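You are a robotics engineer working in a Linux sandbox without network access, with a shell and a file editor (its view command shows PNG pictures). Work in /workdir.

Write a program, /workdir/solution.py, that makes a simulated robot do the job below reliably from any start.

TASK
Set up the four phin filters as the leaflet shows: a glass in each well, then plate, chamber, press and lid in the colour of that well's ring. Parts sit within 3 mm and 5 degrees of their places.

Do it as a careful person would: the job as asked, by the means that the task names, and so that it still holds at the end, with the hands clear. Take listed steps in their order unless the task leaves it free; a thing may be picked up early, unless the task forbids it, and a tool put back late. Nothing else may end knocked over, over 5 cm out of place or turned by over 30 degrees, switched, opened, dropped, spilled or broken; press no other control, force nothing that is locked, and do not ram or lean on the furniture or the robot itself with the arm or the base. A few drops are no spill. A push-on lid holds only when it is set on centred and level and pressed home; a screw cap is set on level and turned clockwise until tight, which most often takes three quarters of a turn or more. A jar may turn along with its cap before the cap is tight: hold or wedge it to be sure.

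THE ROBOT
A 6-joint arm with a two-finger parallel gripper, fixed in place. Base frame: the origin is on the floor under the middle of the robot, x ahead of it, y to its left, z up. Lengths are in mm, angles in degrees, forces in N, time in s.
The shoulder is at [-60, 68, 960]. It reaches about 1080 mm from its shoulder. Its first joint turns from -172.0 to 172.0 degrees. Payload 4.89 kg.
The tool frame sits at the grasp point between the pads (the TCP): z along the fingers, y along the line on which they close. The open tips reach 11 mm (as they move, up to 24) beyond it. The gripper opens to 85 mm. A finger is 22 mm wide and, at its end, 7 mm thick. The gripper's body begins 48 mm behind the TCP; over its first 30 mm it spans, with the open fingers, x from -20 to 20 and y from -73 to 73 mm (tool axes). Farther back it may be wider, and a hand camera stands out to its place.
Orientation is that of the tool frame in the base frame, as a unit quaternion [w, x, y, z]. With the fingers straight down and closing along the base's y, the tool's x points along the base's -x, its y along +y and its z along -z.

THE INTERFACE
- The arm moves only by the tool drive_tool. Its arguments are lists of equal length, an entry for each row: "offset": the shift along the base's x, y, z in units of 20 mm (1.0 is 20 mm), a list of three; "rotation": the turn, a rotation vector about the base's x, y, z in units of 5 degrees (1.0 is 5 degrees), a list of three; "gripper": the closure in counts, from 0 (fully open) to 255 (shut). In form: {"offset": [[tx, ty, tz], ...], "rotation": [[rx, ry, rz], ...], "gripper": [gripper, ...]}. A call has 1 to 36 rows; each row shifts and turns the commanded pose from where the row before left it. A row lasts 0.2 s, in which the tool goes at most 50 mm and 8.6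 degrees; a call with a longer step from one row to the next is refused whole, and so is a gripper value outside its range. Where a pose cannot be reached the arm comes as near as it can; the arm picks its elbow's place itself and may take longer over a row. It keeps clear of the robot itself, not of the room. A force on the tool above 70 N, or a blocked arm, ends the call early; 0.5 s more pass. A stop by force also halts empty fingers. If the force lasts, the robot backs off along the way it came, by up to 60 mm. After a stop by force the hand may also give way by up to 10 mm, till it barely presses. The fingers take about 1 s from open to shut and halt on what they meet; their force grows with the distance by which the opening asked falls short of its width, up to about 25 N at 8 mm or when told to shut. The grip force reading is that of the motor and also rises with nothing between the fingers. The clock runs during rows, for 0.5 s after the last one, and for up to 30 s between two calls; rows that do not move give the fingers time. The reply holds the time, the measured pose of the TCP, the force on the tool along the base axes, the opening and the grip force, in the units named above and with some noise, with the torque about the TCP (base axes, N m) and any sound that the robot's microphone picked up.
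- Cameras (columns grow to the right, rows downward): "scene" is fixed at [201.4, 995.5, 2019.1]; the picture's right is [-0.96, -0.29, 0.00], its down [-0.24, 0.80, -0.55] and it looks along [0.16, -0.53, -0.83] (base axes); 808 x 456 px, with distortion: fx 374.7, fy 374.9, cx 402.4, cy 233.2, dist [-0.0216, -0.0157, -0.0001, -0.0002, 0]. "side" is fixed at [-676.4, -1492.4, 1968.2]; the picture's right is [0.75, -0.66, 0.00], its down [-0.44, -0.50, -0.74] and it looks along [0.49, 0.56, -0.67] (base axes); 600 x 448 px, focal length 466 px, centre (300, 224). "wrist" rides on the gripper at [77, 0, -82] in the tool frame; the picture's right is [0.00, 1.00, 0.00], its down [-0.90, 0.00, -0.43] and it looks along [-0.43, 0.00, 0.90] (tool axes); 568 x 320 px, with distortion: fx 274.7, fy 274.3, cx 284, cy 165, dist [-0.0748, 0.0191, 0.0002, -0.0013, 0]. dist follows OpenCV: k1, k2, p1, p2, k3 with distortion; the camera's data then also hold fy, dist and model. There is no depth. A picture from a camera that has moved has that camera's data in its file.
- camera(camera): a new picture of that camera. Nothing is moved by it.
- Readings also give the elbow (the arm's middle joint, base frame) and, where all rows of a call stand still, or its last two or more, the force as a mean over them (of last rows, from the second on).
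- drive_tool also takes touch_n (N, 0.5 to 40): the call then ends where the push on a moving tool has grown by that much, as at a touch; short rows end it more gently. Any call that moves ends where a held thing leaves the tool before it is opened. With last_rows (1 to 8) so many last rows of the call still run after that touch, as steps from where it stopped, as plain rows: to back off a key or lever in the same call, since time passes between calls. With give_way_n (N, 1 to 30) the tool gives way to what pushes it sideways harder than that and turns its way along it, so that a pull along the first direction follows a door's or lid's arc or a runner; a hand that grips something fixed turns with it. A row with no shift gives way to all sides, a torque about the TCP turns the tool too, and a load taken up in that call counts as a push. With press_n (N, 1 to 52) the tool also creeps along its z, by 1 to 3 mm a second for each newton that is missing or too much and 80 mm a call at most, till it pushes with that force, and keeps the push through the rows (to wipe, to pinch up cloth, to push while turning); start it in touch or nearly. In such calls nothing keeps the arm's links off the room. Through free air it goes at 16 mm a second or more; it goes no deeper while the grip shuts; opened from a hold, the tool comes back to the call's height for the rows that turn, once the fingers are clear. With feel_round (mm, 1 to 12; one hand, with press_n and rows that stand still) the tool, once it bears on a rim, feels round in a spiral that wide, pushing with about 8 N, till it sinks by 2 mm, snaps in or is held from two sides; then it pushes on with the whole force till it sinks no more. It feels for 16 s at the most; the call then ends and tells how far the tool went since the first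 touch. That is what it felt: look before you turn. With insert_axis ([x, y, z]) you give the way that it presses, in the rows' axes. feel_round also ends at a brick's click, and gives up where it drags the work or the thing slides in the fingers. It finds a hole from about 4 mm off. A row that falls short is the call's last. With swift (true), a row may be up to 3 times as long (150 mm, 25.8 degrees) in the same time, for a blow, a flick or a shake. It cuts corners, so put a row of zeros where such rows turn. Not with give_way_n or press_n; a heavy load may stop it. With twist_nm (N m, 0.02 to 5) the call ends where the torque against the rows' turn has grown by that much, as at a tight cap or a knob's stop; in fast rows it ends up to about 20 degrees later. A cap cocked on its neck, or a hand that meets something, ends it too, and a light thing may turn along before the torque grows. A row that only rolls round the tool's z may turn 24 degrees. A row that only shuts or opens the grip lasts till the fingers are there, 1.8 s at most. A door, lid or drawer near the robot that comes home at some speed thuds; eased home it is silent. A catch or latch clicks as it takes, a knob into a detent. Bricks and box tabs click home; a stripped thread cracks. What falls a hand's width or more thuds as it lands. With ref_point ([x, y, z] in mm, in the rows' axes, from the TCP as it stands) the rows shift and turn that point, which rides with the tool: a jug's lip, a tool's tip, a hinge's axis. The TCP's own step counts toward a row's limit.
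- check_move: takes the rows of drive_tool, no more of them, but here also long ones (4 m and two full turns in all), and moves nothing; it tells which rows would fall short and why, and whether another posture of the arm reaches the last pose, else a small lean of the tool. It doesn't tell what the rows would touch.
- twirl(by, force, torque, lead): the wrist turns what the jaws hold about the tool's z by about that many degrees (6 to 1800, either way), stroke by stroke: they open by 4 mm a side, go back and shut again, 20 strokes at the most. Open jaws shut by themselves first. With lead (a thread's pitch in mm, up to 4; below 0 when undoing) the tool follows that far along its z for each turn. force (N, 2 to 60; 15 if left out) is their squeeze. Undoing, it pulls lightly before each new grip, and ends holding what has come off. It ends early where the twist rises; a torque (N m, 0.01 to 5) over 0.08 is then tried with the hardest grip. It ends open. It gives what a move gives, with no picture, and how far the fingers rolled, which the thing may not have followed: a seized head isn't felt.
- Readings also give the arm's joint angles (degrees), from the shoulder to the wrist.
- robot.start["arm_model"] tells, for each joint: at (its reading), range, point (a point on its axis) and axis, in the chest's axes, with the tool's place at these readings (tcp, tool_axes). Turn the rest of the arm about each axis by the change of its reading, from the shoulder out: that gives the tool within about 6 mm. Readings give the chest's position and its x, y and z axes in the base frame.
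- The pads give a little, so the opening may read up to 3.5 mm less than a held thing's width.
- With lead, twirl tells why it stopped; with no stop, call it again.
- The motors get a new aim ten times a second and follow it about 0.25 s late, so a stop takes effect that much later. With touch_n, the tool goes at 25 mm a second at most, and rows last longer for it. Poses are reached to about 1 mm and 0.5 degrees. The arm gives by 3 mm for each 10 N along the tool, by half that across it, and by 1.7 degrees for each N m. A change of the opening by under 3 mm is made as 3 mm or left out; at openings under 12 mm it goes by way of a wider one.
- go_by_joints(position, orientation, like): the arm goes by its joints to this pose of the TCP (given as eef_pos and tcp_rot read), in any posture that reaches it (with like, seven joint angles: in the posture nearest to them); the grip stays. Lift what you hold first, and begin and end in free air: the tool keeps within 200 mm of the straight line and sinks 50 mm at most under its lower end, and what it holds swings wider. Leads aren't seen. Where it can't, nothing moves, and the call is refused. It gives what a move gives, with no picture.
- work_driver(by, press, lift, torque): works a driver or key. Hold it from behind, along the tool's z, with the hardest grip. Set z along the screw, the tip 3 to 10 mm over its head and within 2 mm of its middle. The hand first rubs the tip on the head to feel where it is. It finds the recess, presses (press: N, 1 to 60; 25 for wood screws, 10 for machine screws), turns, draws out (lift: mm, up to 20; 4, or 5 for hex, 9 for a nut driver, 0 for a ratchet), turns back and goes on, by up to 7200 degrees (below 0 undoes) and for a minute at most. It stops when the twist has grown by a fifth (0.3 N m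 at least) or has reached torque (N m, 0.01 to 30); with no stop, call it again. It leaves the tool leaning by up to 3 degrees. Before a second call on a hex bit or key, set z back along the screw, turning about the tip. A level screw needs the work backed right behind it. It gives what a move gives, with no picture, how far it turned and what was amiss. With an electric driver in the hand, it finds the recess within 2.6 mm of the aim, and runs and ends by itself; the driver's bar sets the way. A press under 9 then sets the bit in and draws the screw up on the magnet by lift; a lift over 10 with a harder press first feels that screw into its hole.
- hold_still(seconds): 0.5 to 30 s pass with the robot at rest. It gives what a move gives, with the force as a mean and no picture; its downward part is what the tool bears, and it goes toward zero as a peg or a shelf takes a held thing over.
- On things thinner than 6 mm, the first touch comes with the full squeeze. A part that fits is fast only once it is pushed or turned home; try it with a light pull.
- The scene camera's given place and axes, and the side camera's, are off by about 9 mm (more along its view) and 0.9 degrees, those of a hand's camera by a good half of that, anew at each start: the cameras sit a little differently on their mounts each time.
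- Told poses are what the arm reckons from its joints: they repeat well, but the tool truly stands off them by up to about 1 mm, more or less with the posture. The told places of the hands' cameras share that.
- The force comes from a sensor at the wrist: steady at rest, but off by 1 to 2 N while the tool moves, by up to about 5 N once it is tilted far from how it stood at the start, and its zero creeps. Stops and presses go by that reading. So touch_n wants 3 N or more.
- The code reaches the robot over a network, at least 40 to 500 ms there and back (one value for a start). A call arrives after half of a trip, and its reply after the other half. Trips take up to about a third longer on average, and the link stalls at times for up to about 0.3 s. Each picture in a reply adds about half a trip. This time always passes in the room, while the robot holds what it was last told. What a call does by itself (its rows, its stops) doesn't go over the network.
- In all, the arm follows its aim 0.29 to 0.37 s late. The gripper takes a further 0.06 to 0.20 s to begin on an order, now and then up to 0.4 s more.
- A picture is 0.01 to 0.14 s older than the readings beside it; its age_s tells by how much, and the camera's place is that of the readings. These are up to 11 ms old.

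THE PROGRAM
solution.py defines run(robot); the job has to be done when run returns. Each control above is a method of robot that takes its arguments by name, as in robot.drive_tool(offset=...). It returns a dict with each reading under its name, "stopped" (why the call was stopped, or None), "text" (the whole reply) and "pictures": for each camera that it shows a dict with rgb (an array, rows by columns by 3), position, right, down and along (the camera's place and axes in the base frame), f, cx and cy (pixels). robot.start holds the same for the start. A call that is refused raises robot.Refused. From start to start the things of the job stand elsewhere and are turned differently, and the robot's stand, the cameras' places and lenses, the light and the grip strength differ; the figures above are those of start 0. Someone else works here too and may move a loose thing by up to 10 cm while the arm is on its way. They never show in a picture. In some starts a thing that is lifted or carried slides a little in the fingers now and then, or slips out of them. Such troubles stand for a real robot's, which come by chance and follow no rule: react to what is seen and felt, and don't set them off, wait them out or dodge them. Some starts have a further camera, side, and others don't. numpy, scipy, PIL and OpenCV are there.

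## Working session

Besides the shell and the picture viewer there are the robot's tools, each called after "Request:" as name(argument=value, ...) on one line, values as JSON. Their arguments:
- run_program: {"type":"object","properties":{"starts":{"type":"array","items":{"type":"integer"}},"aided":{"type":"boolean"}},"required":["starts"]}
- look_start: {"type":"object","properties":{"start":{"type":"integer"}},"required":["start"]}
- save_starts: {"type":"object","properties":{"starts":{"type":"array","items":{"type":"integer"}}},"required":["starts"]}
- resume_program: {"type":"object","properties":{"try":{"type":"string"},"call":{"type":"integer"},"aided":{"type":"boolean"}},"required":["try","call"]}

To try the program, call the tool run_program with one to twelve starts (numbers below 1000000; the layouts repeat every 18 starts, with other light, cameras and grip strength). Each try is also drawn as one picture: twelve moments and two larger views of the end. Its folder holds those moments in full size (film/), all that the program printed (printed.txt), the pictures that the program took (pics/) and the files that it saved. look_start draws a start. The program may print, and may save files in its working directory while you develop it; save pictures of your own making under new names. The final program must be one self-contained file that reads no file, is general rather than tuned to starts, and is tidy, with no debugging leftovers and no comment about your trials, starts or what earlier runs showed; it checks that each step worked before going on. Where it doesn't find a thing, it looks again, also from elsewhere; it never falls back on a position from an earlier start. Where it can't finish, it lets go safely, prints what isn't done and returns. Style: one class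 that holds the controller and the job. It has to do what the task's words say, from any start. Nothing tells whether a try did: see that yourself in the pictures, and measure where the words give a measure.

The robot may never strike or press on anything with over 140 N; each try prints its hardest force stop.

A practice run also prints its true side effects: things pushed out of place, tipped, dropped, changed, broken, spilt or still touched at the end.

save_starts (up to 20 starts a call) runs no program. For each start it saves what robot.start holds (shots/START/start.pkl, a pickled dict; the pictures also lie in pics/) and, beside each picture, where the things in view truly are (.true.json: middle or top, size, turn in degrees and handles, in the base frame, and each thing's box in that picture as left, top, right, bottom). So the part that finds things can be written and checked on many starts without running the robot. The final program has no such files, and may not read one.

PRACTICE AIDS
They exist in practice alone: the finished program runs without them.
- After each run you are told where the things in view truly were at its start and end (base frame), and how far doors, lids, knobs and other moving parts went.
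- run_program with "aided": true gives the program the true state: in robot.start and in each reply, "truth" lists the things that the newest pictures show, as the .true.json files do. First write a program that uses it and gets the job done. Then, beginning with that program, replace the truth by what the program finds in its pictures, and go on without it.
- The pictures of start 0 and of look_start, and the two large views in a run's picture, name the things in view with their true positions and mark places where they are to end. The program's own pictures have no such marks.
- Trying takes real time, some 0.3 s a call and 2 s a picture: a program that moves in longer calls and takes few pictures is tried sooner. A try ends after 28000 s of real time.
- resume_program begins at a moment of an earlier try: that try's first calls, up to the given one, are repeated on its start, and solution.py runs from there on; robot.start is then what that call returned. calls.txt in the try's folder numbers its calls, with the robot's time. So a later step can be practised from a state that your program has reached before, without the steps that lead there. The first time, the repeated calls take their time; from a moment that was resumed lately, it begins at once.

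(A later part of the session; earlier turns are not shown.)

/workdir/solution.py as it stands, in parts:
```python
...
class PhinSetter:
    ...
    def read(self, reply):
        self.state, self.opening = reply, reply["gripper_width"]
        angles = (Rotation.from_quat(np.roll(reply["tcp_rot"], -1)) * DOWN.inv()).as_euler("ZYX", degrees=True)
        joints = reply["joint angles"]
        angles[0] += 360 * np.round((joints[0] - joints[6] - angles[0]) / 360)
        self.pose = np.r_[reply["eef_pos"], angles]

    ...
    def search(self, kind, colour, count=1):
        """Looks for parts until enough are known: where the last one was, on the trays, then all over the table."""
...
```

```bash
cd /workdir && sed -n 830,1280p solution.py
```

```text
    def see_layer(self, view, colour, layer):
        """The part of a layer as a view shows it in a well; None unless it sits there properly."""
        kind = LAYERS[layer]
        seat = self.seat_of(colour, kind)
        if kind == "press":
            cover = (("chamber", self.seat_of(colour, "chamber")),)
            part = fit_part([view], kind, seat, doubt=(4, 4, 0.3, 0.5, 0.5), search=4, cover=cover)
        else:
            part = fit_part([view], kind, seat, doubt=(4, 4, 1.5, 2, 2), search=5)
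        part.colour = None if kind == "glass" else colour
        coloured = kind == "glass" or colour_shares(view, kind, part.foot, part.axis)[COLOURS.index(colour)] > 0.3
        seated = apart(part.foot, seat) < 5 and abs(part.foot[2] - seat[2]) < 2.5 and lean(part.axis) < 3.5
        return part if part.score > SEATED_FIT[kind] and coloured and seated else None

    def over_well(self, colour, layer, yaw, pitch=0.0, roll=0.0):
        """The pose from which the camera sees a layer of a stack beside whatever is held."""
        kind = LAYERS[layer]
        return self.viewpoint(self.seat_of(colour, kind) + HEIGHT[kind] * UP, 205, yaw, pitch, roll, above=19)

    def check_layer(self, colour, layer):
        """Like see_layer, but goes to look, from up to three sides."""
        ahead = azimuth(self.wells[colour])
        for yaw, pitch in (self.pose[3:5].clip((-np.inf, 0), (np.inf, 25)), (ahead - 70, 0), (ahead + 70, 0)):
            part = self.see_layer(self.look_from(self.over_well(colour, layer, yaw, pitch)), colour, layer)
            if part:
                return part
        return None

    def check_new_layer(self, colour):
        """Whether the next part sits in a well. It counts as done unless it is off centre and must be set again."""
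        layer = self.layers[colour]
        part = self.check_layer(colour, layer + 1)
        if part:
            self.forget(part)
            allowed = 3.0 if part.kind == "press" else min(0.8 + 0.6 * self.tries[colour, layer], 2.6)
            if apart(middle_of(part), self.wells[colour]) < allowed:
                self.layers[colour] += 1
            else:
                self.remember(part)
        return part is not None

    def check_stacks(self):
        """Takes back the top layer of each stack on which it isn't seen to sit."""
        for colour, layer in self.layers.items():
            if layer and not self.covered(colour) and not self.check_layer(colour, layer):
                self.layers[colour] -= 1
                self.last_place = self.wells[colour]

    # ----- the loose parts

    def kinds_left(self):
        return ORDER[min(self.layers.values()):]

    def forget(self, part):
        self.loose = [p for p in self.loose if np.linalg.norm(middle_of(p) - middle_of(part)) > 20]

    def remember(self, part):
        """Lists a part that was measured well; it is a stray unless it stands upright on a tray."""
        self.forget(part)
        part.stray = lean(part.axis) > 3 or abs(part.foot[2] - self.tray) > 2
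        part.trust, part.view = part.score + 0.2, None
        self.loose.append(part)

    def wanted(self, kind, colour):
        """The loose parts that would do, the one to take first in front."""
        return sorted((p for p in self.loose if p.kind == kind and p.colour in (None, colour)), key=self.urgency)

    def urgency(self, part):
        """Strays go first, then the parts near the carrier, so that few are carried over others."""
        failures = sum(apart(foot, part.foot) < 10 for foot, _ in self.grasps)
        return apart(part.foot, self.middle) + 1000 * (failures // 2 - part.stray + (part.trust < 0.5))

    def scan(self, view):
        """Brings the list of loose parts up to date with a view."""
        for part in self.loose:
            again = fit_part([view], part.kind, part.foot, part.axis, doubt=(3, 3, 0.3, 0.3, 0.3))
            if again.share > 0.6 and apart(part.foot, view.eye) < 220:
                if again.score > (0.4 if part.stray else 0.55):
                    part.foot, part.view = again.foot, view
                else:
                    part.trust *= 0.5
        around = on_level(view, view.centre - (0, 20), self.tray)
        for kind in self.kinds_left():
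            for part in find_upright(view, kind, self.tray, around, min(view.eye[2] - self.tray, 260)):
                if apart(part.foot, list(self.wells.values())).min() > 70:
                    part.trust, part.view, part.stray = part.score * part.share ** 0.5, view, False
                    self.loose.append(part)
        kept = []
        for part in sorted(self.loose, key=lambda p: -p.trust):
            if part.trust > 0.25 and not any(rivals(view, part, other) for other in kept):
                kept.append(part)
        self.loose = kept

    def survey(self, done, wide=False):
        """Looks over the trays on both sides of the carrier, and if `wide` all round, until `done` holds."""
        stands = [(ahead, side * way, 0, 12) for way in (1, -1) for ahead, side in ((25, 200), (25, 370), (-90, 280))]
        stands += [(ahead, side, yaw, pitch) for ahead, yaw, pitch in ((-30, 35, 5), (-190, -25, 15))
                   for side in range(-480, 481, 160) if wide]
        for ahead, side, yaw, pitch in stands:
            if not done():
                self.scan(self.look_from(np.r_[self.middle + (ahead, side, 190), yaw, pitch, 0]))

    def examine(self, place, kind, colour, turn):
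        """Looks at a place from four sides for parts in any attitude. Returns doubtful places to look at again."""
        place, views = np.r_[place[:2], self.tray], []
        pitch = 14 if apart(place, self.middle) < 40 else 0
        for side in (-150, -70, 10, 100):
            views.append(self.look_from(self.viewpoint(place + 30 * UP, 280, azimuth(place) + side + turn, pitch)))
            self.scan(views[-1])
        known = self.stacked() + [p for p in self.loose if p.kind != kind and p.trust > 0.65]
        found = find_strays(views, kind, None if kind == "glass" else colour, place, known)
        for part in found if kind == "glass" else found[:1]:
            if part.score > STRAY_FIT[kind]:
                self.remember(part)
        return [middle_of(part) for part in found if 0 <= STRAY_FIT[kind] - part.score < 0.15][:1]

    def search(self, kind, colour, count=1):
        """Looks for parts until enough are known: where the last one was, on the trays, then all over the table."""
        def done():
            parts = self.wanted(kind, colour)
            return len(parts) >= count or any(p.stray for p in parts)

        start = self.middle if self.last_place is None else self.last_place
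        places = [self.middle + (ahead, side, 0) for ahead in (-150, 90) for side in range(-400, 401, 200)]
        places = [start] + sorted(places + [self.middle], key=lambda place: apart(place, start))
        for number in range(18 if self.vain_searches[kind, colour] < 2 else 0):
            if done() or not places:
                break
            self.rise()
            self.set_opening(85)
            doubtful = self.examine(places.pop(0), kind, colour, 12 * (number % 4))
            if number % 3 < 2:
                places = doubtful + places
            if number == 1:
                self.survey(done, wide=True)
        self.vain_searches[kind, colour] += not done()
        self.require(self.wanted(kind, colour), "it wasn't found")

    # ----- room for the hand

    def skyline(self, place):
        """The height at which anything passes safely over a place."""
        tops = [self.middle[2]] + [self.tray + HEIGHT[kind] for kind in self.kinds_left()]
        for part in self.stacked() + [p for p in self.loose if p.stray]:
            top = max(part.foot[2], part.foot[2] + HEIGHT[part.kind] * part.axis[2])
            top += RADIUS[part.kind] * np.hypot(*part.axis[:2])
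            tops.append(top - 0.7 * max(apart(place, part.foot) - 130, 0))
        ahead, aside = place[:2] - self.leaflet[:2]
        tops.append(self.leaflet[2] + min(3 * (ahead + 60), 280, 3 * (350 - abs(aside))))
        return max(tops) + 22

    def obstacles(self, but=None):
        """Points on the parts, the carrier and the leaflet."""
        x, y = (self.wells["red"] - self.middle)[:2]
        top = np.mgrid[-0.5:0.5:15j, -0.5:0.5:15j, 0:1].reshape(3, -1).T * CARRIER_SIDE
        carrier = self.middle + Rotation.from_euler("z", np.arctan2(y, x) + np.pi / 4).apply(top)
        leaflet = self.leaflet + [(0.35 * z, aside, z) for z in range(0, 271, 30) for aside in range(-220, 221, 20)]
        return np.vstack([carrier, leaflet] + [points_on(p) for p in self.loose + self.stacked() if p is not but])

    def choose(self, options, opening, points):
        """Of some (cost, pose) pairs, the cheapest pose that is in reach and leaves room round the hand, if any."""
        best, least = None, np.inf
        for cost, pose in sorted(options, key=lambda option: option[0]):
            if cost < least and min(*spare_reach(pose), *spare_reach(backed(pose, 70))) > 0:
                gap = clearance(pose, opening, points[apart(points, pose) < 400])
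                cost += 0.15 * max(14 - gap, 0) ** 2
                if gap > 1 and cost < least:
                    best, least = pose, cost
        return best

    # ----- gripping

    @staticmethod
    def grip_width(part):
        return GRIPS[part.kind].girth if toppled(part) else GRIPS[part.kind].width

    def grasp_pose(self, part, angles):
        """The pose, at given angles, in which the closed fingers hold a part."""
        pose, width = np.r_[0, 0, 0, angles], self.grip_width(part)
        along = turn_of(pose).apply(UP)
        if toppled(part):
            tips = part.foot + WAIST[part.kind] * part.axis + 8 * along
        else:
            slant = along - part.axis * (along @ part.axis)
            tip = GRIPS[part.kind].tip - (3 if part.kind == "press" and np.linalg.norm(slant) > 0.1 else 0)
            tips = part.foot + part.axis * (tip + 11 * np.linalg.norm(slant)) + 12 * slant
        return shifted(pose, tips - along * tip_reach(width))

    def plan_grasp(self, part):
        """The grasp that slants least against the part, or for a toppled one lets the hand right it best."""
        ahead, width, options = azimuth(part.foot), self.grip_width(part), []
        tried = [yaw for foot, yaw in self.grasps if apart(foot, part.foot) < 10]
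        slants = range(-180, 180, 6) if toppled(part) else (0, -5, 5, *range(-28, -9, 3), *range(10, 40, 3))
        ways = np.array(list(product(range(0, 360, 10), slants)))
        tilt = Rotation.from_rotvec(unit(np.cross(UP, part.axis)) * lean(part.axis), degrees=True)
        turns = (tilt * Rotation.from_euler("ZY", ways, degrees=True)).as_euler("ZYX", degrees=True)
        for slant, (yaw, pitch, roll) in zip(ways[:, 1], turns):
            if abs(pitch) > 62 or abs(roll) > 20:
                continue
            yaw = (yaw - ahead + 195) % 360 - 195 + ahead
            pose = self.grasp_pose(part, (yaw, pitch, roll))
            if toppled(part):
                cost = abs(slant - np.clip(slant, *PITCH_RANGE)) + 0.1 * abs(pitch)
            else:
                cost = abs(slant) + 15 * (slant < -10 or part.kind == "press" and abs(slant) > 6)
            cost += 0.03 * abs(yaw - ahead) + 0.5 * abs(roll) + 10 * sum(abs(yaw - y) < 25 for y in tried)
            if pose[2] - hang(pose, width) > self.tray - 4:
                options.append((cost, pose))
        return self.choose(options, min(width + 17, 85), self.obstacles(part))

    def fetch(self, kind, colour):
        """Goes to a part until it is seen from close by where it was expected, and picks it up."""
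        for _ in range(6):
            self.search(kind, colour)
            part = self.wanted(kind, colour)[0]
            self.last_place, opening = part.foot, min(self.grip_width(part) + 17, 85)
            grasp = self.plan_grasp(part)
            if grasp is None:
                self.grasps.append((part.foot, np.inf))
                self.forget(part)
                raise RuntimeError("there was no room to grip it")
            gap = clearance(grasp, opening, self.obstacles(part))
            self.set_opening(max(opening, 73))
            view = self.look_from(backed(grasp, 70))
            self.scan(view)
            seen = [p for p in self.wanted(kind, colour) if p.view is view and apart(p.foot, self.last_place) < 8]
            if not seen:
                self.forget(part)
            elif clearance(grasp, opening, self.obstacles(seen[0])) > min(gap - 3, 7):
                return self.pick(seen[0], self.grasp_pose(seen[0], grasp[3:]))
        raise RuntimeError("it wasn't seen twice in one place")

    def pick(self, part, grasp):
        """Comes down round a part, checks that it's between the fingers, grips it and lifts it."""
        width = self.grip_width(part)
        self.grasps.append((part.foot, grasp[3]))
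        self.set_opening(min(width + 17, 85))
        self.approach(backed(grasp, 62))
        touched = not self.feel_to(grasp)
        self.require(not touched or np.linalg.norm(self.pose[:3] - grasp[:3]) < 4, "something was in the way")
        doubt = (4, 4, 2, 2, 2) if part.stray else (4, 4, 0.2, 0.01, 0.01)
        seen = fit_part([self.look()], part.kind, part.foot, part.axis, doubt, search=5)
        there = seen.score > (0.35 if toppled(part) else 0.5) and apart(seen.foot, part.foot) < 6
        self.require(there, "it wasn't between the fingers")
        if apart(seen.foot, part.foot) > 1.5:
            self.feel_to(shifted(self.pose, (seen.foot - part.foot) * (1, 1, 0)))
        self.set_opening(0)
        if abs(self.opening - width) > 4:
            self.set_opening(min(width + 17, 85))
            raise RuntimeError("the fingers didn't close on it properly")
        back = turn_of(self.pose).inv()
        axis = back.apply(seen.axis)
        self.held = Record(kind=part.kind, colour=part.colour, width=self.opening, axis=unit(axis * (1, 0, 1)),
                           foot=back.apply(seen.foot - self.pose[:3]) * (1, 0, 1),
                           awkward=toppled(part) or part.kind == "press" and lean(-axis) > 6)
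        self.forget(part)
        self.lift(part)
        self.grasps = [(foot, yaw) for foot, yaw in self.grasps if apart(foot, part.foot) >= 10]

    def way_out(self, part):
        """The way to lift a stray: along its axis out of a stack, else up and away from its neighbours."""
        if apart(part.foot, list(self.wells.values())).min() < 15 and not toppled(part):
            return part.axis
        points, own = self.obstacles(), points_on(part)
        tree = KDTree(points)

        def room(by):
            return min(tree.query(own + by)[0].min(), clearance(shifted(self.pose, by), self.opening, points), 12)

        return max([UP, *unit(circle(0.3, 1, 8))], key=lambda way: sum(room(far * way) for far in (8, 20, 40, 60, 80)))

    def lift(self, part):
        """Lifts a gripped part; a stray by feel, as it may be caught on something."""
        if not part.stray:
            self.vacated.append(part.foot)
            return self.require(self.move(shifted(self.pose, 60 * UP), 15), "it couldn't be lifted")
        start = self.pose
        if not self.feel_to(shifted(start, 80 * self.way_out(part))):
            self.feel_to(start)
            self.release()
            raise RuntimeError("it was caught on something")

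    def see_held(self, view):
        """Measures how the part lies in the fingers, where it may have slid or swung."""
        held, pivot = self.held, np.array([0, 0, tip_reach(self.opening) - 4])

        def fit(slide, swing, doubt, search):
            turn = Rotation.from_euler("y", swing, degrees=True)
            foot, axis = pivot + turn.apply(held.foot + slide * UP - pivot), turn.apply(held.axis)
            return fit_part([view], held.kind, view.tcp + view.axes @ foot, view.axes @ axis, doubt, search,
                            basis=view.axes)

        best, near = fit(0, 0, (0.4, 0.4, 0.1, 0.4, 0.4), 1), fit(0, 0, (4, 0.7, 4, 0.7, 5), 4)
        if near.score > best.score + 0.06:
            best = near
        if best.score < 0.62:
            far = max((fit(slide, swing, (4, 1.4, 4, 2.5, 5), 9) for slide in (0, 14, -12)
                       for swing in (0, 9, -9, 18, -18, 28, -28)), key=lambda part: part.score)
            if far.score > best.score + 0.08:
                best = far
        self.require(best.score > 0.5, "it wasn't seen in the fingers")
        held.foot, held.axis = (best.foot - view.tcp) @ view.axes, best.axis @ view.axes

    # ----- setting down

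    def upright_pose(self, foot, yaw):
        """The pose in which the held part stands as upright as the hand allows, its foot at a place."""
        x, y, z = DOWN.apply(self.held.axis)
        pitch, roll = np.clip(-np.degrees(np.arctan2(x, z)), *PITCH_RANGE), np.degrees(np.arctan2(y, np.hypot(x, z)))
        pose = np.array([0, 0, 0, yaw, pitch, roll])
        return shifted(pose, foot - turn_of(pose).apply(self.held.foot))

    def ways_to(self, foot):
        """(cost, pose) pairs for setting the held part at a place; the hand had best lean toward the robot."""
        poses = [self.upright_pose(foot, azimuth(foot) + turn) for turn in range(-170, 151, 10)]
        return [(0.05 * abs(p[3] - azimuth(foot)) if p[4] < 9 else 0.1 * apart(backed(p, 242), SHOULDER), p)
                for p in poses]

    def lower(self, goal):
        """Lowers the held part until it bears on something; how far it then is above the pose."""
        for _ in range(3):
            before = self.pose[2]
            self.feel_to(shifted(goal, -7 * UP), 3)
            if self.pose[2] < goal[2] + 1.5 or before - self.pose[2] < 1:
                break
        return self.pose[2] - goal[2]

    def release(self):
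        """Opens the fingers just enough and draws them straight up."""
        held, self.held = self.held, None
        self.last_place = self.pose[:3]
        self.set_opening(min(self.opening + (7 if held.awkward else GRIPS[held.kind].slack), 85))
        self.move(shifted(self.pose, 45 * UP), 8)

    def set_aside(self):
        """Stands the held part on a free place near the robot: on a tray, or in front of the carrier."""
        held, points = self.held, self.obstacles()
        spots = self.vacated + [self.middle + (-158, aside, -TABLE_DEPTH) for aside in (0, -55, 55)]
        spots = [s for s in spots if apart(s, SHOULDER) < 880 and apart(points, s).min() > RADIUS[held.kind] + 5]
        for _ in range(3):
            options = [(cost + 0.02 * apart(spot, self.pose) + 3 * (self.tray - spot[2]),
                        np.r_[pose[:2], spot[2] + hang(pose, self.opening, held), pose[3:]])
                       for spot in spots for cost, pose in self.ways_to(spot)]
            goal = self.choose(options, self.opening + 7, points)
            if goal is None:
                break
            foot = goal[:3] + turn_of(goal).apply(held.foot)
            spot = min(spots, key=lambda s: apart(s, foot))
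            spots = [s for s in spots if s is not spot]
            if self.travel(goal) and self.lower(goal) < 22:
                self.release()
                return self.remember(Record(kind=held.kind, colour=held.colour, foot=spot, axis=UP, score=0.4))
        raise RuntimeError("no free place was found to set it down")

    def place(self, colour):
        """Sets the held part on the stack in a well, as near to the well's axis as what is below allows."""
        kind, layer = self.held.kind, self.layers[colour]
        seat, depth = self.seat_of(colour, kind), GRIPS[kind].entry - GRIPS[kind].seat
        self.require(not self.covered(colour), "something lies over its well")
        points = self.obstacles()
        goal = self.choose(self.ways_to(seat), self.opening + 7, points[apart(points, seat) > 45])
        self.require(goal is not None, "there was no room for the hand at its well")
        yaw = goal[3]
        for nudge in ((0, 0), (0, 0), (1, 0), (-1, 0), (0, 1), (0, -1)):
            view = self.look_from(self.over_well(colour, layer, *self.upright_pose(seat, yaw)[3:]))
            self.see_held(view)
            below = self.see_layer(view, colour, layer - (kind == "lid"))
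            self.require(below, "what it goes on wasn't seen in its place")
            mouth = (below.foot + below.axis * HEIGHT[below.kind])[:2]
            aim = np.r_[mouth + (seat[:2] - mouth) / max(apart(seat, mouth) / 0.8, 1) + nudge, seat[2]]
            self.approach(self.upright_pose(aim + (depth + 14) * UP, yaw))
            self.see_held(self.look())
            self.feel_to(self.upright_pose(aim + (depth + 7) * UP, yaw), 3)
            if self.lower(self.upright_pose(aim, yaw)) < min(depth / 2, 6):
                self.release()
                self.set_opening(73)
                return self.require(self.check_new_layer(colour), "it wasn't seen to sit in its place")
            self.move(self.upright_pose(aim + (depth + 14) * UP, yaw), 8)
        raise RuntimeError("it didn't go into its place")

    # ----- the job

    def prepare(self):
        self.find_carrier()
        self.calibrate()
        self.survey(lambda: False)

    def next_well(self):
        """The well to work on, if any: one of the lowest stacks, unless it has failed so often that it must wait."""
        def rank(colour):
            layer = self.layers[colour]
            tries, parts = self.tries[colour, layer], self.wanted(ORDER[layer], colour)
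            costs = [self.urgency(p) - 0.5 * apart(p.foot, self.wells[colour]) + 200 * tries * (not p.stray)
                     for p in parts[:1]]
            return tries >= TRIES - 2, layer, min(costs, default=500)

        return min((c for c, layer in self.layers.items() if layer < len(ORDER) and self.tries[c, layer] < TRIES),
                   key=rank, default=None)

    def install(self, colour):
        """Brings the next part to a well. One that can't go in as it is gripped is stood up and taken anew."""
        for _ in range(4):
            if self.held:
                self.set_aside()
            self.fetch(ORDER[self.layers[colour]], colour)
            if not self.held.awkward:
                return self.place(colour)
        raise RuntimeError("it couldn't be stood up")

    def recover(self, colour, layer):
        """Empties the hand and finds out where the carrier, the stacks and the part for a well now are."""
        if self.held:
            self.set_aside()
        self.rise()
        self.set_opening(85)
        self.follow_carrier()
        if self.layers[colour] == layer and not self.check_new_layer(colour):
            self.search(ORDER[layer], colour, 1 if layer else list(self.layers.values()).count(0))
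        self.check_stacks()

    def build(self):
        while colour := self.next_well():
            layer = self.layers[colour]
            self.tries[colour, layer] += 1
            if not self.attempt(self.install, colour):
                self.attempt(self.recover, colour, layer) or self.attempt(self.recover, colour, layer)

    def let_go(self):
        if not self.attempt(self.set_aside) and self.held:
            self.feel_to(np.r_[self.pose[:2], self.tray, self.pose[3:]])
            self.release()

    def run(self):
        if any(self.attempt(self.prepare) for _ in range(3)):
            while self.next_well():
                self.build()
                if self.held:
                    self.attempt(self.let_go)
                self.attempt(self.check_stacks)
            self.attempt(self.rise)
        for colour, layer in self.layers.items():
            if layer < len(ORDER):
                print(f"Not done: {', '.join(ORDER[layer:])} of the {colour} filter.")
        if self.kinds_left():
            print(f"The last trouble: {self.trouble}.")


def run(robot):
    PhinSetter(robot).run()
```

```bash
cd /workdir && python3 - <<'E'
import ast,re
src=open('solution.py').read()
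t=ast.parse(src)
names=set()
for n in ast.walk(t):
    if isinstance(n,(ast.FunctionDef,ast.ClassDef)): names.add(n.name)
    elif isinstance(n,(ast.Import,ast.ImportFrom)):
        for a in n.names: names.add(a.asname or a.name)
for n in t.body:
    if isinstance(n,ast.Assign):
        for x in ast.walk(n.targets[0]):
            if isinstance(x,ast.Name): names.add(x.id)
for n in sorted(names):
    c=len(re.findall(r'\b'+re.escape(n)+r'\b',src))
    if c<2: print('unused',n)
print([l for l in src.splitlines() if re.search(r'open\(|truth|pickle|imwrite|debug',l)])
E
cp solution.py final_023.py; md5sum solution.py; ls -d runs/* 2>/dev/null | tail -3; ls | head -100
```

```text
unused __init__
[]
e58f1ce4b006b6981ff57b2006faad11  solution.py
runs/022_start53
runs/022_start54
runs/022_start55
build.sh
cal0.py
cam0.py
cases.pkl
cases2.pkl
chaos.py
collect006.py
controller.py
controller_v1.py
controller_v2.py
debug.py
debug_v1.py
dev.py
dv.py
final_018.py
final_023.py
fix0.npy
h.py
held.pkl
j144010.pkl
kin.py
layers.pkl
lib0.py
listing.py
main.py
mont.py
o1.txt
o2.txt
o33.txt
o33b.txt
off.py
pics
press.pkl
prof0.py
res33.pkl
res33_a.pkl
res33_b.pkl
rows.pkl
runs
shots
sight.pkl
solution.py
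st.py
start0
stray.py
t1.py
t10.py
t11.py
t12.py
t13.py
t14.py
t15.py
t16.py
t17.py
t18.py
t19.py
t2.py
t20.py
t21.py
t22.py
t23.py
t24.py
t25.py
t26.py
t27.py
t28.py
t29.py
t3.py
t30.py
t31.py
t32.py
t33.py
t34.py
t35.py
t36.py
t37.py
t4.py
t5.py
t6.py
t7.py
t8.py
t9.py
truth.py
v
vision.py
vision_v1.py
vision_v2.py
```

Request:
run_program(starts=[300,301,302,303,304,305,306,307,308,309,310,311], aided=false)

```text
start 300: the program ran to its end; ended at 1035 s after 516 calls; force stops 0; side effects: none; picture: runs/023_start300/film.png
truly, at the start (base frame, mm): phin carrier middle [603.0, 419.0, 743.0], turned -7.0 degrees; phin glass middle [719.0, 235.0, 772.0], turned -92.0 degrees; red phin plate middle [711.0, 752.0, 743.0], turned -88.0 degrees; red phin chamber middle [567.0, 143.0, 761.0], turned -92.0 degrees; red phin press middle [642.0, 600.0, 755.0], turned -88.0 degrees; red phin lid middle [488.0, 793.0, 746.0], turned -88.0 degrees; phin glass middle [715.0, 137.0, 772.0], turned -92.0 degrees; gold phin plate middle [714.0, 652.0, 743.0], turned -88.0 degrees; gold phin chamber middle [643.0, 189.0, 761.0], turned -92.0 degrees; gold phin press middle [639.0, 700.0, 755.0], turned -88.0 degrees; gold phin lid middle [492.0, 96.0, 746.0], turned -92.0 degrees; phin glass middle [712.0, 39.0, 772.0], turned -92.0 degrees; blue phin plate middle [568.0, 648.0, 743.0], turned -88.0 degrees; blue phin chamber middle [564.0, 45.0, 761.0], turned -92.0 degrees; blue phin press middle [491.0, 695.0, 755.0], turned -88.0 degrees; blue phin lid middle [495.0, 194.0, 746.0], turned -92.0 degrees
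truly, at the end (base frame, mm): phin carrier middle [603.0, 419.0, 743.0], turned -7.0 degrees; phin glass middle [557.0, 477.0, 780.0], turned -78.0 degrees; red phin plate middle [556.0, 476.0, 819.0], turned -105.0 degrees; red phin chamber middle [557.0, 476.0, 846.0], turned -69.0 degrees; red phin press middle [557.0, 476.0, 843.0], turned -95.0 degrees; red phin lid middle [557.0, 476.0, 879.0], turned -111.0 degrees; phin glass middle [661.0, 464.0, 780.0], turned -84.0 degrees; gold phin plate middle [661.0, 465.0, 819.0], turned -91.0 degrees; gold phin chamber middle [661.0, 465.0, 846.0], turned -75.0 degrees; gold phin press middle [660.0, 464.0, 843.0], turned -100.0 degrees; gold phin lid middle [660.0, 464.0, 879.0], turned -65.0 degrees; phin glass middle [649.0, 361.0, 780.0], turned -61.0 degrees; blue phin plate middle [545.0, 373.0, 819.0], turned -100.0 degrees; blue phin chamber middle [546.0, 374.0, 846.0], turned -65.0 degrees; blue phin press middle [545.0, 373.0, 843.0], turned -110.0 degrees; blue phin lid middle [545.0, 374.0, 879.0], turned -74.0 degrees

start 301: the program ran to its end; ended at 1005 s after 497 calls; force stops 0; side effects: none; picture: runs/023_start301/film.png
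truly, at the start (base frame, mm): phin carrier middle [686.0, 366.0, 743.0], turned -172.0 degrees; phin glass middle [767.0, 178.0, 772.0], turned -90.0 degrees; red phin plate middle [758.0, 692.0, 743.0], turned -90.0 degrees; red phin chamber middle [619.0, 54.0, 761.0], turned 179.0 degrees; red phin press middle [685.0, 542.0, 755.0], turned -90.0 degrees; red phin lid middle [537.0, 740.0, 746.0], turned -90.0 degrees; phin glass middle [767.0, 80.0, 772.0], turned -90.0 degrees; gold phin plate middle [758.0, 592.0, 743.0], turned -90.0 degrees; gold phin chamber middle [693.0, 129.0, 761.0], turned -90.0 degrees; gold phin press middle [685.0, 642.0, 755.0], turned -90.0 degrees; gold phin lid middle [545.0, 31.0, 746.0], turned -90.0 degrees; phin glass middle [767.0, -18.0, 772.0], turned -90.0 degrees; blue phin plate middle [612.0, 592.0, 743.0], turned -90.0 degrees; blue phin chamber middle [619.0, -18.0, 761.0], turned -90.0 degrees; blue phin press middle [537.0, 642.0, 755.0], turned -90.0 degrees; blue phin lid middle [545.0, 129.0, 746.0], turned -90.0 degrees
truly, at the end (base frame, mm): phin carrier middle [686.0, 366.0, 743.0], turned -172.0 degrees; phin glass middle [627.0, 410.0, 780.0], turned -85.0 degrees; red phin plate middle [746.0, 321.0, 819.0], turned -125.0 degrees; red phin chamber middle [746.0, 321.0, 846.0], turned -166.0 degrees; red phin press middle [745.0, 321.0, 843.0], turned -85.0 degrees; red phin lid middle [745.0, 321.0, 879.0], turned -125.0 degrees; phin glass middle [730.0, 424.0, 780.0], turned -88.0 degrees; gold phin plate middle [643.0, 306.0, 819.0], turned -102.0 degrees; gold phin chamber middle [642.0, 306.0, 846.0], turned -72.0 degrees; gold phin press middle [642.0, 306.0, 843.0], turned -112.0 degrees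; gold phin lid middle [641.0, 306.0, 879.0], turned -63.0 degrees; phin glass middle [643.0, 306.0, 780.0], turned -62.0 degrees; blue phin plate middle [730.0, 424.0, 819.0], turned -107.0 degrees; blue phin chamber middle [730.0, 424.0, 846.0], turned -8.0 degrees; blue phin press middle [730.0, 425.0, 843.0], turned -107.0 degrees; blue phin lid middle [729.0, 424.0, 879.0], turned -77.0 degrees

start 302: the program ran to its end; ended at 1217 s after 515 calls; force stops 0; side effects: none; picture: runs/023_start302/film.png
truly, at the start (base frame, mm): phin carrier middle [589.0, 464.0, 743.0], turned -101.0 degrees; phin glass middle [667.0, 278.0, 772.0], turned -90.0 degrees; red phin plate middle [664.0, 798.0, 743.0], turned -93.0 degrees; red phin chamber middle [519.0, 180.0, 761.0], turned -90.0 degrees; red phin press middle [584.0, 652.0, 755.0], turned -93.0 degrees; red phin lid middle [445.0, 857.0, 746.0], turned -93.0 degrees; phin glass middle [667.0, 180.0, 772.0], turned -90.0 degrees; gold phin plate middle [659.0, 699.0, 743.0], turned -93.0 degrees; gold phin chamber middle [593.0, 229.0, 761.0], turned -90.0 degrees; gold phin press middle [588.0, 752.0, 755.0], turned -93.0 degrees; gold phin lid middle [445.0, 131.0, 746.0], turned -90.0 degrees; phin glass middle [667.0, 82.0, 772.0], turned -90.0 degrees; blue phin plate middle [513.0, 706.0, 743.0], turned -93.0 degrees; blue phin chamber middle [519.0, 82.0, 761.0], turned -90.0 degrees; blue phin press middle [441.0, 759.0, 755.0], turned -93.0 degrees; blue phin lid middle [445.0, 229.0, 746.0], turned -90.0 degrees
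truly, at the end (base frame, mm): phin carrier middle [589.0, 464.0, 743.0], turned -101.0 degrees; phin glass middle [547.0, 525.0, 780.0], turned -73.0 degrees; red phin plate middle [649.0, 505.0, 819.0], turned -113.0 degrees; red phin chamber middle [650.0, 506.0, 846.0], turned -70.0 degrees; red phin press middle [650.0, 505.0, 843.0], turned -82.0 degrees; red phin lid middle [649.0, 505.0, 879.0], turned -122.0 degrees; phin glass middle [649.0, 505.0, 780.0], turned -79.0 degrees; gold phin plate middle [631.0, 403.0, 819.0], turned -112.0 degrees; gold phin chamber middle [630.0, 403.0, 846.0], turned -75.0 degrees; gold phin press middle [630.0, 402.0, 843.0], turned -107.0 degrees; gold phin lid middle [630.0, 403.0, 879.0], turned -74.0 degrees; phin glass middle [630.0, 403.0, 780.0], turned -65.0 degrees; blue phin plate middle [547.0, 525.0, 819.0], turned -106.0 degrees; blue phin chamber middle [547.0, 525.0, 846.0], turned -53.0 degrees; blue phin press middle [547.0, 525.0, 843.0], turned -106.0 degrees; blue phin lid middle [546.0, 524.0, 879.0], turned -73.0 degrees

start 303: the program ran to its end; ended at 1090 s after 541 calls; force stops 0; side effects: none; picture: runs/023_start303/film.png
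truly, at the start (base frame, mm): phin carrier middle [618.0, 476.0, 743.0], turned -85.0 degrees; phin glass middle [657.0, 290.0, 772.0], turned -87.0 degrees; red phin plate middle [663.0, 800.0, 743.0], turned -90.0 degrees; red phin chamber middle [515.0, 185.0, 761.0], turned -87.0 degrees; red phin press middle [590.0, 650.0, 755.0], turned -90.0 degrees; red phin lid middle [442.0, 848.0, 746.0], turned -90.0 degrees; phin glass middle [663.0, 192.0, 772.0], turned -87.0 degrees; gold phin plate middle [663.0, 700.0, 743.0], turned -90.0 degrees; gold phin chamber middle [586.0, 237.0, 761.0], turned -87.0 degrees; gold phin press middle [590.0, 750.0, 755.0], turned -90.0 degrees; gold phin lid middle [443.0, 132.0, 746.0], turned -87.0 degrees; phin glass middle [668.0, 94.0, 772.0], turned -87.0 degrees; blue phin plate middle [517.0, 700.0, 743.0], turned -90.0 degrees; blue phin chamber middle [520.0, 87.0, 761.0], turned -87.0 degrees; blue phin press middle [442.0, 750.0, 755.0], turned -90.0 degrees; blue phin lid middle [438.0, 230.0, 746.0], turned -87.0 degrees
truly, at the end (base frame, mm): phin carrier middle [618.0, 476.0, 743.0], turned -85.0 degrees; phin glass middle [674.0, 429.0, 780.0], turned -94.0 degrees; red phin plate middle [665.0, 532.0, 819.0], turned -99.0 degrees; red phin chamber middle [665.0, 533.0, 846.0], turned -66.0 degrees; red phin press middle [665.0, 532.0, 843.0], turned -79.0 degrees; red phin lid middle [665.0, 532.0, 879.0], turned -119.0 degrees; phin glass middle [665.0, 533.0, 780.0], turned -76.0 degrees; gold phin plate middle [675.0, 429.0, 819.0], turned -109.0 degrees; gold phin chamber middle [675.0, 429.0, 846.0], turned -69.0 degrees; gold phin press middle [674.0, 429.0, 843.0], turned -105.0 degrees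; gold phin lid middle [674.0, 429.0, 879.0], turned -72.0 degrees; phin glass middle [561.0, 523.0, 780.0], turned -51.0 degrees; blue phin plate middle [561.0, 522.0, 819.0], turned -103.0 degrees; blue phin chamber middle [561.0, 523.0, 846.0], turned -50.0 degrees; blue phin press middle [561.0, 524.0, 843.0], turned -103.0 degrees; blue phin lid middle [561.0, 522.0, 879.0], turned -66.0 degrees

start 304: the program ran to its end; ended at 1273 s after 563 calls; force stops 0; side effects: none; picture: runs/023_start304/film.png
truly, at the start (base frame, mm): phin carrier middle [632.0, 406.0, 743.0], turned -84.0 degrees; phin glass middle [650.0, 230.0, 772.0], turned -88.0 degrees; red phin plate middle [648.0, 748.0, 743.0], turned -87.0 degrees; red phin chamber middle [506.0, 127.0, 761.0], turned -88.0 degrees; red phin press middle [583.0, 595.0, 755.0], turned -87.0 degrees; red phin lid middle [425.0, 785.0, 746.0], turned -87.0 degrees; phin glass middle [654.0, 132.0, 772.0], turned -88.0 degrees; gold phin plate middle [653.0, 648.0, 743.0], turned -87.0 degrees; gold phin chamber middle [577.0, 157.0, 761.0], turned -16.0 degrees; gold phin press middle [578.0, 694.0, 755.0], turned -87.0 degrees; gold phin lid middle [433.0, 75.0, 746.0], turned -88.0 degrees; phin glass middle [657.0, 34.0, 772.0], turned -88.0 degrees; blue phin plate middle [507.0, 641.0, 743.0], turned -87.0 degrees; blue phin chamber middle [509.0, 29.0, 761.0], turned -88.0 degrees; blue phin press middle [430.0, 687.0, 755.0], turned -87.0 degrees; blue phin lid middle [430.0, 173.0, 746.0], turned -88.0 degrees
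truly, at the end (base frame, mm): phin carrier middle [632.0, 406.0, 743.0], turned -84.0 degrees; phin glass middle [575.0, 453.0, 780.0], turned -87.0 degrees; red phin plate middle [679.0, 463.0, 819.0], turned -129.0 degrees; red phin chamber middle [679.0, 463.0, 846.0], turned -71.0 degrees; red phin lid middle [679.0, 463.0, 879.0], turned -121.0 degrees; phin glass middle [679.0, 463.0, 780.0], turned -81.0 degrees; gold phin plate middle [689.0, 359.0, 819.0], turned -107.0 degrees; gold phin chamber middle [689.0, 359.0, 846.0], turned -6.0 degrees; gold phin lid middle [689.0, 360.0, 879.0], turned -70.0 degrees; phin glass middle [586.0, 349.0, 780.0], turned -51.0 degrees; blue phin plate middle [576.0, 453.0, 819.0], turned -106.0 degrees; blue phin chamber middle [576.0, 453.0, 846.0], turned -47.0 degrees; blue phin lid middle [575.0, 453.0, 879.0], turned -76.0 degrees; phin glass middle [689.0, 359.0, 780.0], turned -9.0 degrees; green phin plate middle [586.0, 349.0, 819.0], turned -108.0 degrees; green phin chamber middle [586.0, 349.0, 846.0], turned -84.0 degrees

start 305: the program ran to its end; ended at 1125 s after 495 calls; force stops 0; side effects: none; picture: runs/023_start305/film.png
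truly, at the start (base frame, mm): phin carrier middle [689.0, 434.0, 743.0], turned -92.0 degrees; phin glass middle [692.0, 237.0, 772.0], turned -87.0 degrees; red phin plate middle [711.0, 749.0, 743.0], turned -90.0 degrees; red phin chamber middle [549.0, 132.0, 761.0], turned -87.0 degrees; red phin press middle [637.0, 600.0, 755.0], turned -90.0 degrees; red phin lid middle [490.0, 799.0, 746.0], turned -90.0 degrees; phin glass middle [696.0, 139.0, 772.0], turned -87.0 degrees; gold phin plate middle [710.0, 649.0, 743.0], turned -90.0 degrees; gold phin chamber middle [620.0, 185.0, 761.0], turned -87.0 degrees; gold phin press middle [638.0, 700.0, 755.0], turned -90.0 degrees; gold phin lid middle [477.0, 80.0, 746.0], turned -87.0 degrees; phin glass middle [701.0, 41.0, 772.0], turned -87.0 degrees; blue phin plate middle [564.0, 650.0, 743.0], turned -90.0 degrees; blue phin chamber middle [553.0, 34.0, 761.0], turned -87.0 degrees; blue phin press middle [490.0, 701.0, 755.0], turned -90.0 degrees; blue phin lid middle [472.0, 178.0, 746.0], turned -87.0 degrees
truly, at the end (base frame, mm): phin carrier middle [689.0, 434.0, 743.0], turned -92.0 degrees; phin glass middle [638.0, 487.0, 780.0], turned -88.0 degrees; red phin plate middle [742.0, 485.0, 819.0], turned -106.0 degrees; red phin chamber middle [742.0, 484.0, 846.0], turned -72.0 degrees; red phin press middle [743.0, 484.0, 843.0], turned -56.0 degrees; red phin lid middle [742.0, 484.0, 879.0], turned -115.0 degrees; phin glass middle [742.0, 484.0, 780.0], turned -82.0 degrees; gold phin plate middle [739.0, 381.0, 819.0], turned -102.0 degrees; gold phin chamber middle [739.0, 380.0, 846.0], turned -78.0 degrees; gold phin press middle [738.0, 380.0, 843.0], turned -110.0 degrees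; gold phin lid middle [739.0, 380.0, 879.0], turned -69.0 degrees; phin glass middle [635.0, 383.0, 780.0], turned -53.0 degrees; blue phin plate middle [638.0, 487.0, 819.0], turned -100.0 degrees; blue phin chamber middle [638.0, 487.0, 846.0], turned -47.0 degrees; blue phin press middle [638.0, 486.0, 843.0], turned -111.0 degrees; blue phin lid middle [638.0, 487.0, 879.0], turned -67.0 degrees

start 306: the program ran to its end; ended at 1032 s after 516 calls; force stops 0; side effects: none; picture: runs/023_start306/film.png
truly, at the start (base frame, mm): phin carrier middle [516.0, 514.0, 743.0], turned 100.0 degrees; phin glass middle [618.0, 327.0, 772.0], turned -88.0 degrees; red phin plate middle [610.0, 844.0, 743.0], turned -90.0 degrees; red phin chamber middle [474.0, 224.0, 761.0], turned -88.0 degrees; red phin press middle [536.0, 695.0, 755.0], turned -90.0 degrees; red phin lid middle [389.0, 893.0, 746.0], turned -90.0 degrees; phin glass middle [622.0, 229.0, 772.0], turned -88.0 degrees; gold phin plate middle [609.0, 744.0, 743.0], turned -90.0 degrees; gold phin chamber middle [546.0, 275.0, 761.0], turned -88.0 degrees; gold phin press middle [537.0, 795.0, 755.0], turned -90.0 degrees; gold phin lid middle [402.0, 172.0, 746.0], turned -88.0 degrees; phin glass middle [625.0, 131.0, 772.0], turned -88.0 degrees; blue phin plate middle [463.0, 745.0, 743.0], turned -90.0 degrees; blue phin chamber middle [477.0, 126.0, 761.0], turned -88.0 degrees; blue phin press middle [389.0, 795.0, 755.0], turned -90.0 degrees; blue phin lid middle [398.0, 270.0, 746.0], turned -88.0 degrees
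truly, at the end (base frame, mm): phin carrier middle [516.0, 514.0, 743.0], turned 100.0 degrees; phin glass middle [456.0, 556.0, 780.0], turned -74.0 degrees; red phin plate middle [474.0, 453.0, 819.0], turned -112.0 degrees; red phin chamber middle [474.0, 453.0, 846.0], turned -72.0 degrees; red phin press middle [475.0, 454.0, 843.0], turned -73.0 degrees; red phin lid middle [474.0, 453.0, 879.0], turned -114.0 degrees; phin glass middle [558.0, 574.0, 780.0], turned -70.0 degrees; gold phin plate middle [456.0, 556.0, 819.0], turned -85.0 degrees; gold phin chamber middle [456.0, 556.0, 846.0], turned -63.0 degrees; gold phin press middle [455.0, 555.0, 843.0], turned -95.0 degrees; gold phin lid middle [456.0, 556.0, 879.0], turned -64.0 degrees; phin glass middle [474.0, 454.0, 780.0], turned -54.0 degrees; blue phin plate middle [576.0, 472.0, 819.0], turned -107.0 degrees; blue phin chamber middle [576.0, 472.0, 846.0], turned -66.0 degrees; blue phin press middle [576.0, 471.0, 843.0], turned -120.0 degrees; blue phin lid middle [575.0, 471.0, 879.0], turned -87.0 degrees

start 307: the program ran to its end; ended at 960 s after 480 calls; force stops 0; side effects: none; picture: runs/023_start307/film.png
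truly, at the start (base frame, mm): phin carrier middle [588.0, 418.0, 743.0], turned -84.0 degrees; phin glass middle [612.0, 222.0, 772.0], turned -92.0 degrees; red phin plate middle [613.0, 750.0, 743.0], turned -90.0 degrees; red phin chamber middle [460.0, 130.0, 761.0], turned -92.0 degrees; red phin press middle [540.0, 600.0, 755.0], turned -90.0 degrees; red phin lid middle [392.0, 798.0, 746.0], turned -90.0 degrees; phin glass middle [608.0, 124.0, 772.0], turned -92.0 degrees; gold phin plate middle [613.0, 650.0, 743.0], turned -90.0 degrees; gold phin chamber middle [536.0, 176.0, 761.0], turned -92.0 degrees; gold phin press middle [540.0, 700.0, 755.0], turned -90.0 degrees; gold phin lid middle [384.0, 84.0, 746.0], turned -92.0 degrees; phin glass middle [604.0, 26.0, 772.0], turned -92.0 degrees; blue phin plate middle [467.0, 650.0, 743.0], turned -90.0 degrees; blue phin chamber middle [456.0, 32.0, 761.0], turned -92.0 degrees; blue phin press middle [392.0, 700.0, 755.0], turned -90.0 degrees; blue phin lid middle [388.0, 182.0, 746.0], turned -92.0 degrees
truly, at the end (base frame, mm): phin carrier middle [588.0, 418.0, 743.0], turned -84.0 degrees; phin glass middle [530.0, 465.0, 780.0], turned -77.0 degrees; red phin plate middle [633.0, 476.0, 819.0], turned -100.0 degrees; red phin chamber middle [634.0, 476.0, 846.0], turned -73.0 degrees; red phin press middle [633.0, 476.0, 843.0], turned -91.0 degrees; red phin lid middle [634.0, 475.0, 879.0], turned -121.0 degrees; phin glass middle [633.0, 475.0, 780.0], turned -83.0 degrees; gold phin plate middle [646.0, 372.0, 819.0], turned -107.0 degrees; gold phin chamber middle [646.0, 372.0, 846.0], turned -80.0 degrees; gold phin press middle [645.0, 372.0, 843.0], turned -117.0 degrees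; gold phin lid middle [645.0, 372.0, 879.0], turned -70.0 degrees; phin glass middle [542.0, 360.0, 780.0], turned -55.0 degrees; blue phin plate middle [530.0, 464.0, 819.0], turned -105.0 degrees; blue phin chamber middle [530.0, 465.0, 846.0], turned -47.0 degrees; blue phin press middle [529.0, 465.0, 843.0], turned -105.0 degrees; blue phin lid middle [529.0, 465.0, 879.0], turned -78.0 degrees

start 308: the program ran to its end; ended at 952 s after 502 calls; force stops 0; side effects: none; picture: runs/023_start308/film.png
truly, at the start (base frame, mm): phin carrier middle [524.0, 370.0, 743.0], turned -94.0 degrees; phin glass middle [608.0, 166.0, 772.0], turned -93.0 degrees; red phin plate middle [614.0, 691.0, 743.0], turned -91.0 degrees; red phin chamber middle [455.0, 76.0, 761.0], turned -93.0 degrees; red phin press middle [537.0, 543.0, 755.0], turned -91.0 degrees; red phin lid middle [394.0, 744.0, 746.0], turned -91.0 degrees; phin glass middle [603.0, 68.0, 772.0], turned -93.0 degrees; gold phin plate middle [612.0, 591.0, 743.0], turned -91.0 degrees; gold phin chamber middle [531.0, 121.0, 761.0], turned -93.0 degrees; gold phin press middle [540.0, 643.0, 755.0], turned -91.0 degrees; gold phin lid middle [379.0, 31.0, 746.0], turned -93.0 degrees; phin glass middle [598.0, -29.0, 772.0], turned -93.0 degrees; blue phin plate middle [466.0, 595.0, 743.0], turned -91.0 degrees; blue phin chamber middle [450.0, -22.0, 761.0], turned -93.0 degrees; blue phin press middle [392.0, 646.0, 755.0], turned -91.0 degrees; blue phin lid middle [384.0, 129.0, 746.0], turned -93.0 degrees
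truly, at the end (base frame, mm): phin carrier middle [524.0, 370.0, 743.0], turned -94.0 degrees; phin glass middle [476.0, 426.0, 780.0], turned -82.0 degrees; red phin plate middle [579.0, 419.0, 819.0], turned -103.0 degrees; red phin chamber middle [579.0, 419.0, 846.0], turned -64.0 degrees; red phin press middle [579.0, 418.0, 843.0], turned -63.0 degrees; red phin lid middle [579.0, 418.0, 879.0], turned -123.0 degrees; phin glass middle [579.0, 419.0, 780.0], turned -84.0 degrees; gold phin plate middle [573.0, 315.0, 819.0], turned -110.0 degrees; gold phin chamber middle [573.0, 315.0, 846.0], turned -71.0 degrees; gold phin press middle [573.0, 315.0, 843.0], turned -107.0 degrees; gold phin lid middle [572.0, 315.0, 879.0], turned -74.0 degrees; phin glass middle [573.0, 314.0, 780.0], turned -61.0 degrees; blue phin plate middle [475.0, 426.0, 819.0], turned -106.0 degrees; blue phin chamber middle [475.0, 426.0, 846.0], turned -48.0 degrees; blue phin press middle [475.0, 426.0, 843.0], turned -105.0 degrees; blue phin lid middle [475.0, 426.0, 879.0], turned -58.0 degrees

start 309: the program ran to its end; ended at 1044 s after 498 calls; force stops 0; side effects: none; picture: runs/023_start309/film.png
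truly, at the start (base frame, mm): phin carrier middle [531.0, 466.0, 743.0], turned -93.0 degrees; phin glass middle [618.0, 270.0, 772.0], turned -89.0 degrees; red phin plate middle [630.0, 786.0, 743.0], turned -96.0 degrees; red phin chamber middle [473.0, 169.0, 761.0], turned -89.0 degrees; red phin press middle [543.0, 643.0, 755.0], turned -96.0 degrees; red phin lid middle [415.0, 855.0, 746.0], turned -96.0 degrees; phin glass middle [621.0, 172.0, 772.0], turned -89.0 degrees; gold phin plate middle [620.0, 686.0, 743.0], turned -96.0 degrees; gold phin chamber middle [545.0, 219.0, 761.0], turned -89.0 degrees; gold phin press middle [552.0, 743.0, 755.0], turned -96.0 degrees; gold phin lid middle [400.0, 118.0, 746.0], turned -89.0 degrees; phin glass middle [623.0, 74.0, 772.0], turned -89.0 degrees; blue phin plate middle [475.0, 700.0, 743.0], turned -96.0 degrees; blue phin chamber middle [475.0, 71.0, 761.0], turned -89.0 degrees; blue phin press middle [405.0, 757.0, 755.0], turned -96.0 degrees; blue phin lid middle [397.0, 216.0, 746.0], turned -89.0 degrees
truly, at the end (base frame, mm): phin carrier middle [531.0, 466.0, 743.0], turned -93.0 degrees; phin glass middle [482.0, 521.0, 780.0], turned -78.0 degrees; red phin plate middle [585.0, 515.0, 819.0], turned -132.0 degrees; red phin chamber middle [585.0, 515.0, 846.0], turned -64.0 degrees; red phin press middle [585.0, 516.0, 843.0], turned -71.0 degrees; red phin lid middle [585.0, 514.0, 879.0], turned -121.0 degrees; phin glass middle [586.0, 515.0, 780.0], turned -74.0 degrees; gold phin plate middle [580.0, 411.0, 819.0], turned -107.0 degrees; gold phin chamber middle [580.0, 411.0, 846.0], turned -70.0 degrees; gold phin press middle [579.0, 410.0, 843.0], turned -118.0 degrees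; gold phin lid middle [579.0, 411.0, 879.0], turned -70.0 degrees; phin glass middle [580.0, 411.0, 780.0], turned -60.0 degrees; blue phin plate middle [482.0, 520.0, 819.0], turned -105.0 degrees; blue phin chamber middle [482.0, 520.0, 846.0], turned -48.0 degrees; blue phin press middle [481.0, 521.0, 843.0], turned -115.0 degrees; blue phin lid middle [481.0, 520.0, 879.0], turned -68.0 degrees

start 310: the program ran to its end; ended at 1056 s after 516 calls; force stops 0; side effects: none; picture: runs/023_start310/film.png
truly, at the start (base frame, mm): phin carrier middle [583.0, 429.0, 743.0], turned -87.0 degrees; phin glass middle [671.0, 227.0, 772.0], turned -91.0 degrees; red phin plate middle [658.0, 745.0, 743.0], turned -95.0 degrees; red phin chamber middle [520.0, 133.0, 761.0], turned -91.0 degrees; red phin press middle [573.0, 601.0, 755.0], turned -95.0 degrees; red phin lid middle [441.0, 810.0, 746.0], turned -95.0 degrees; phin glass middle [668.0, 129.0, 772.0], turned -91.0 degrees; gold phin plate middle [650.0, 646.0, 743.0], turned -95.0 degrees; gold phin chamber middle [596.0, 180.0, 761.0], turned -91.0 degrees; gold phin press middle [581.0, 701.0, 755.0], turned -95.0 degrees; gold phin lid middle [445.0, 86.0, 746.0], turned -91.0 degrees; phin glass middle [666.0, 31.0, 772.0], turned -91.0 degrees; blue phin plate middle [504.0, 657.0, 743.0], turned -95.0 degrees; blue phin chamber middle [518.0, 35.0, 761.0], turned -91.0 degrees; blue phin press middle [433.0, 713.0, 755.0], turned -95.0 degrees; blue phin lid middle [448.0, 184.0, 746.0], turned -91.0 degrees
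truly, at the end (base frame, mm): phin carrier middle [583.0, 429.0, 743.0], turned -87.0 degrees; phin glass middle [637.0, 380.0, 780.0], turned -83.0 degrees; red phin plate middle [632.0, 484.0, 819.0], turned -104.0 degrees; red phin chamber middle [632.0, 484.0, 846.0], turned -71.0 degrees; red phin press middle [632.0, 484.0, 843.0], turned -74.0 degrees; red phin lid middle [632.0, 484.0, 879.0], turned -114.0 degrees; phin glass middle [632.0, 484.0, 780.0], turned -81.0 degrees; gold phin plate middle [638.0, 381.0, 819.0], turned -111.0 degrees; gold phin chamber middle [638.0, 380.0, 846.0], turned -78.0 degrees; gold phin press middle [637.0, 380.0, 843.0], turned -110.0 degrees; gold phin lid middle [638.0, 380.0, 879.0], turned -68.0 degrees; phin glass middle [527.0, 478.0, 780.0], turned -45.0 degrees; blue phin plate middle [528.0, 478.0, 819.0], turned -109.0 degrees; blue phin chamber middle [528.0, 478.0, 846.0], turned -46.0 degrees; blue phin press middle [528.0, 478.0, 843.0], turned -109.0 degrees; blue phin lid middle [527.0, 478.0, 879.0], turned -76.0 degrees

start 311: the program ran to its end; ended at 920 s after 483 calls; force stops 0; side effects: none; picture: runs/023_start311/film.png
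truly, at the start (base frame, mm): phin carrier middle [559.0, 362.0, 743.0], turned 88.0 degrees; phin glass middle [675.0, 176.0, 772.0], turned -93.0 degrees; red phin plate middle [675.0, 680.0, 743.0], turned -97.0 degrees; red phin chamber middle [522.0, 86.0, 761.0], turned -93.0 degrees; red phin press middle [585.0, 540.0, 755.0], turned -97.0 degrees; red phin lid middle [461.0, 753.0, 746.0], turned -97.0 degrees; phin glass middle [670.0, 78.0, 772.0], turned -93.0 degrees; gold phin plate middle [663.0, 581.0, 743.0], turned -97.0 degrees; gold phin chamber middle [599.0, 131.0, 761.0], turned -93.0 degrees; gold phin press middle [597.0, 639.0, 755.0], turned -97.0 degrees; gold phin lid middle [446.0, 41.0, 746.0], turned -93.0 degrees; phin glass middle [665.0, -20.0, 772.0], turned -93.0 degrees; blue phin plate middle [518.0, 598.0, 743.0], turned -97.0 degrees; blue phin chamber middle [517.0, -12.0, 761.0], turned -93.0 degrees; blue phin press middle [450.0, 656.0, 755.0], turned -97.0 degrees; blue phin lid middle [451.0, 139.0, 746.0], turned -93.0 degrees
truly, at the end (base frame, mm): phin carrier middle [559.0, 362.0, 743.0], turned 88.0 degrees; phin glass middle [507.0, 415.0, 780.0], turned -80.0 degrees; red phin plate middle [505.0, 312.0, 819.0], turned -111.0 degrees; red phin chamber middle [505.0, 312.0, 846.0], turned -68.0 degrees; red phin press middle [505.0, 312.0, 843.0], turned -81.0 degrees; red phin lid middle [505.0, 312.0, 879.0], turned -122.0 degrees; phin glass middle [612.0, 413.0, 780.0], turned -64.0 degrees; gold phin plate middle [508.0, 416.0, 819.0], turned -93.0 degrees; gold phin chamber middle [508.0, 416.0, 846.0], turned -59.0 degrees; gold phin press middle [507.0, 416.0, 843.0], turned -103.0 degrees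; gold phin lid middle [508.0, 415.0, 879.0], turned -61.0 degrees; phin glass middle [609.0, 308.0, 780.0], turned -64.0 degrees; blue phin plate middle [609.0, 308.0, 819.0], turned -117.0 degrees; blue phin chamber middle [609.0, 308.0, 846.0], turned -63.0 degrees; blue phin press middle [608.0, 308.0, 843.0], turned -127.0 degrees; blue phin lid middle [609.0, 308.0, 879.0], turned -83.0 degrees
```

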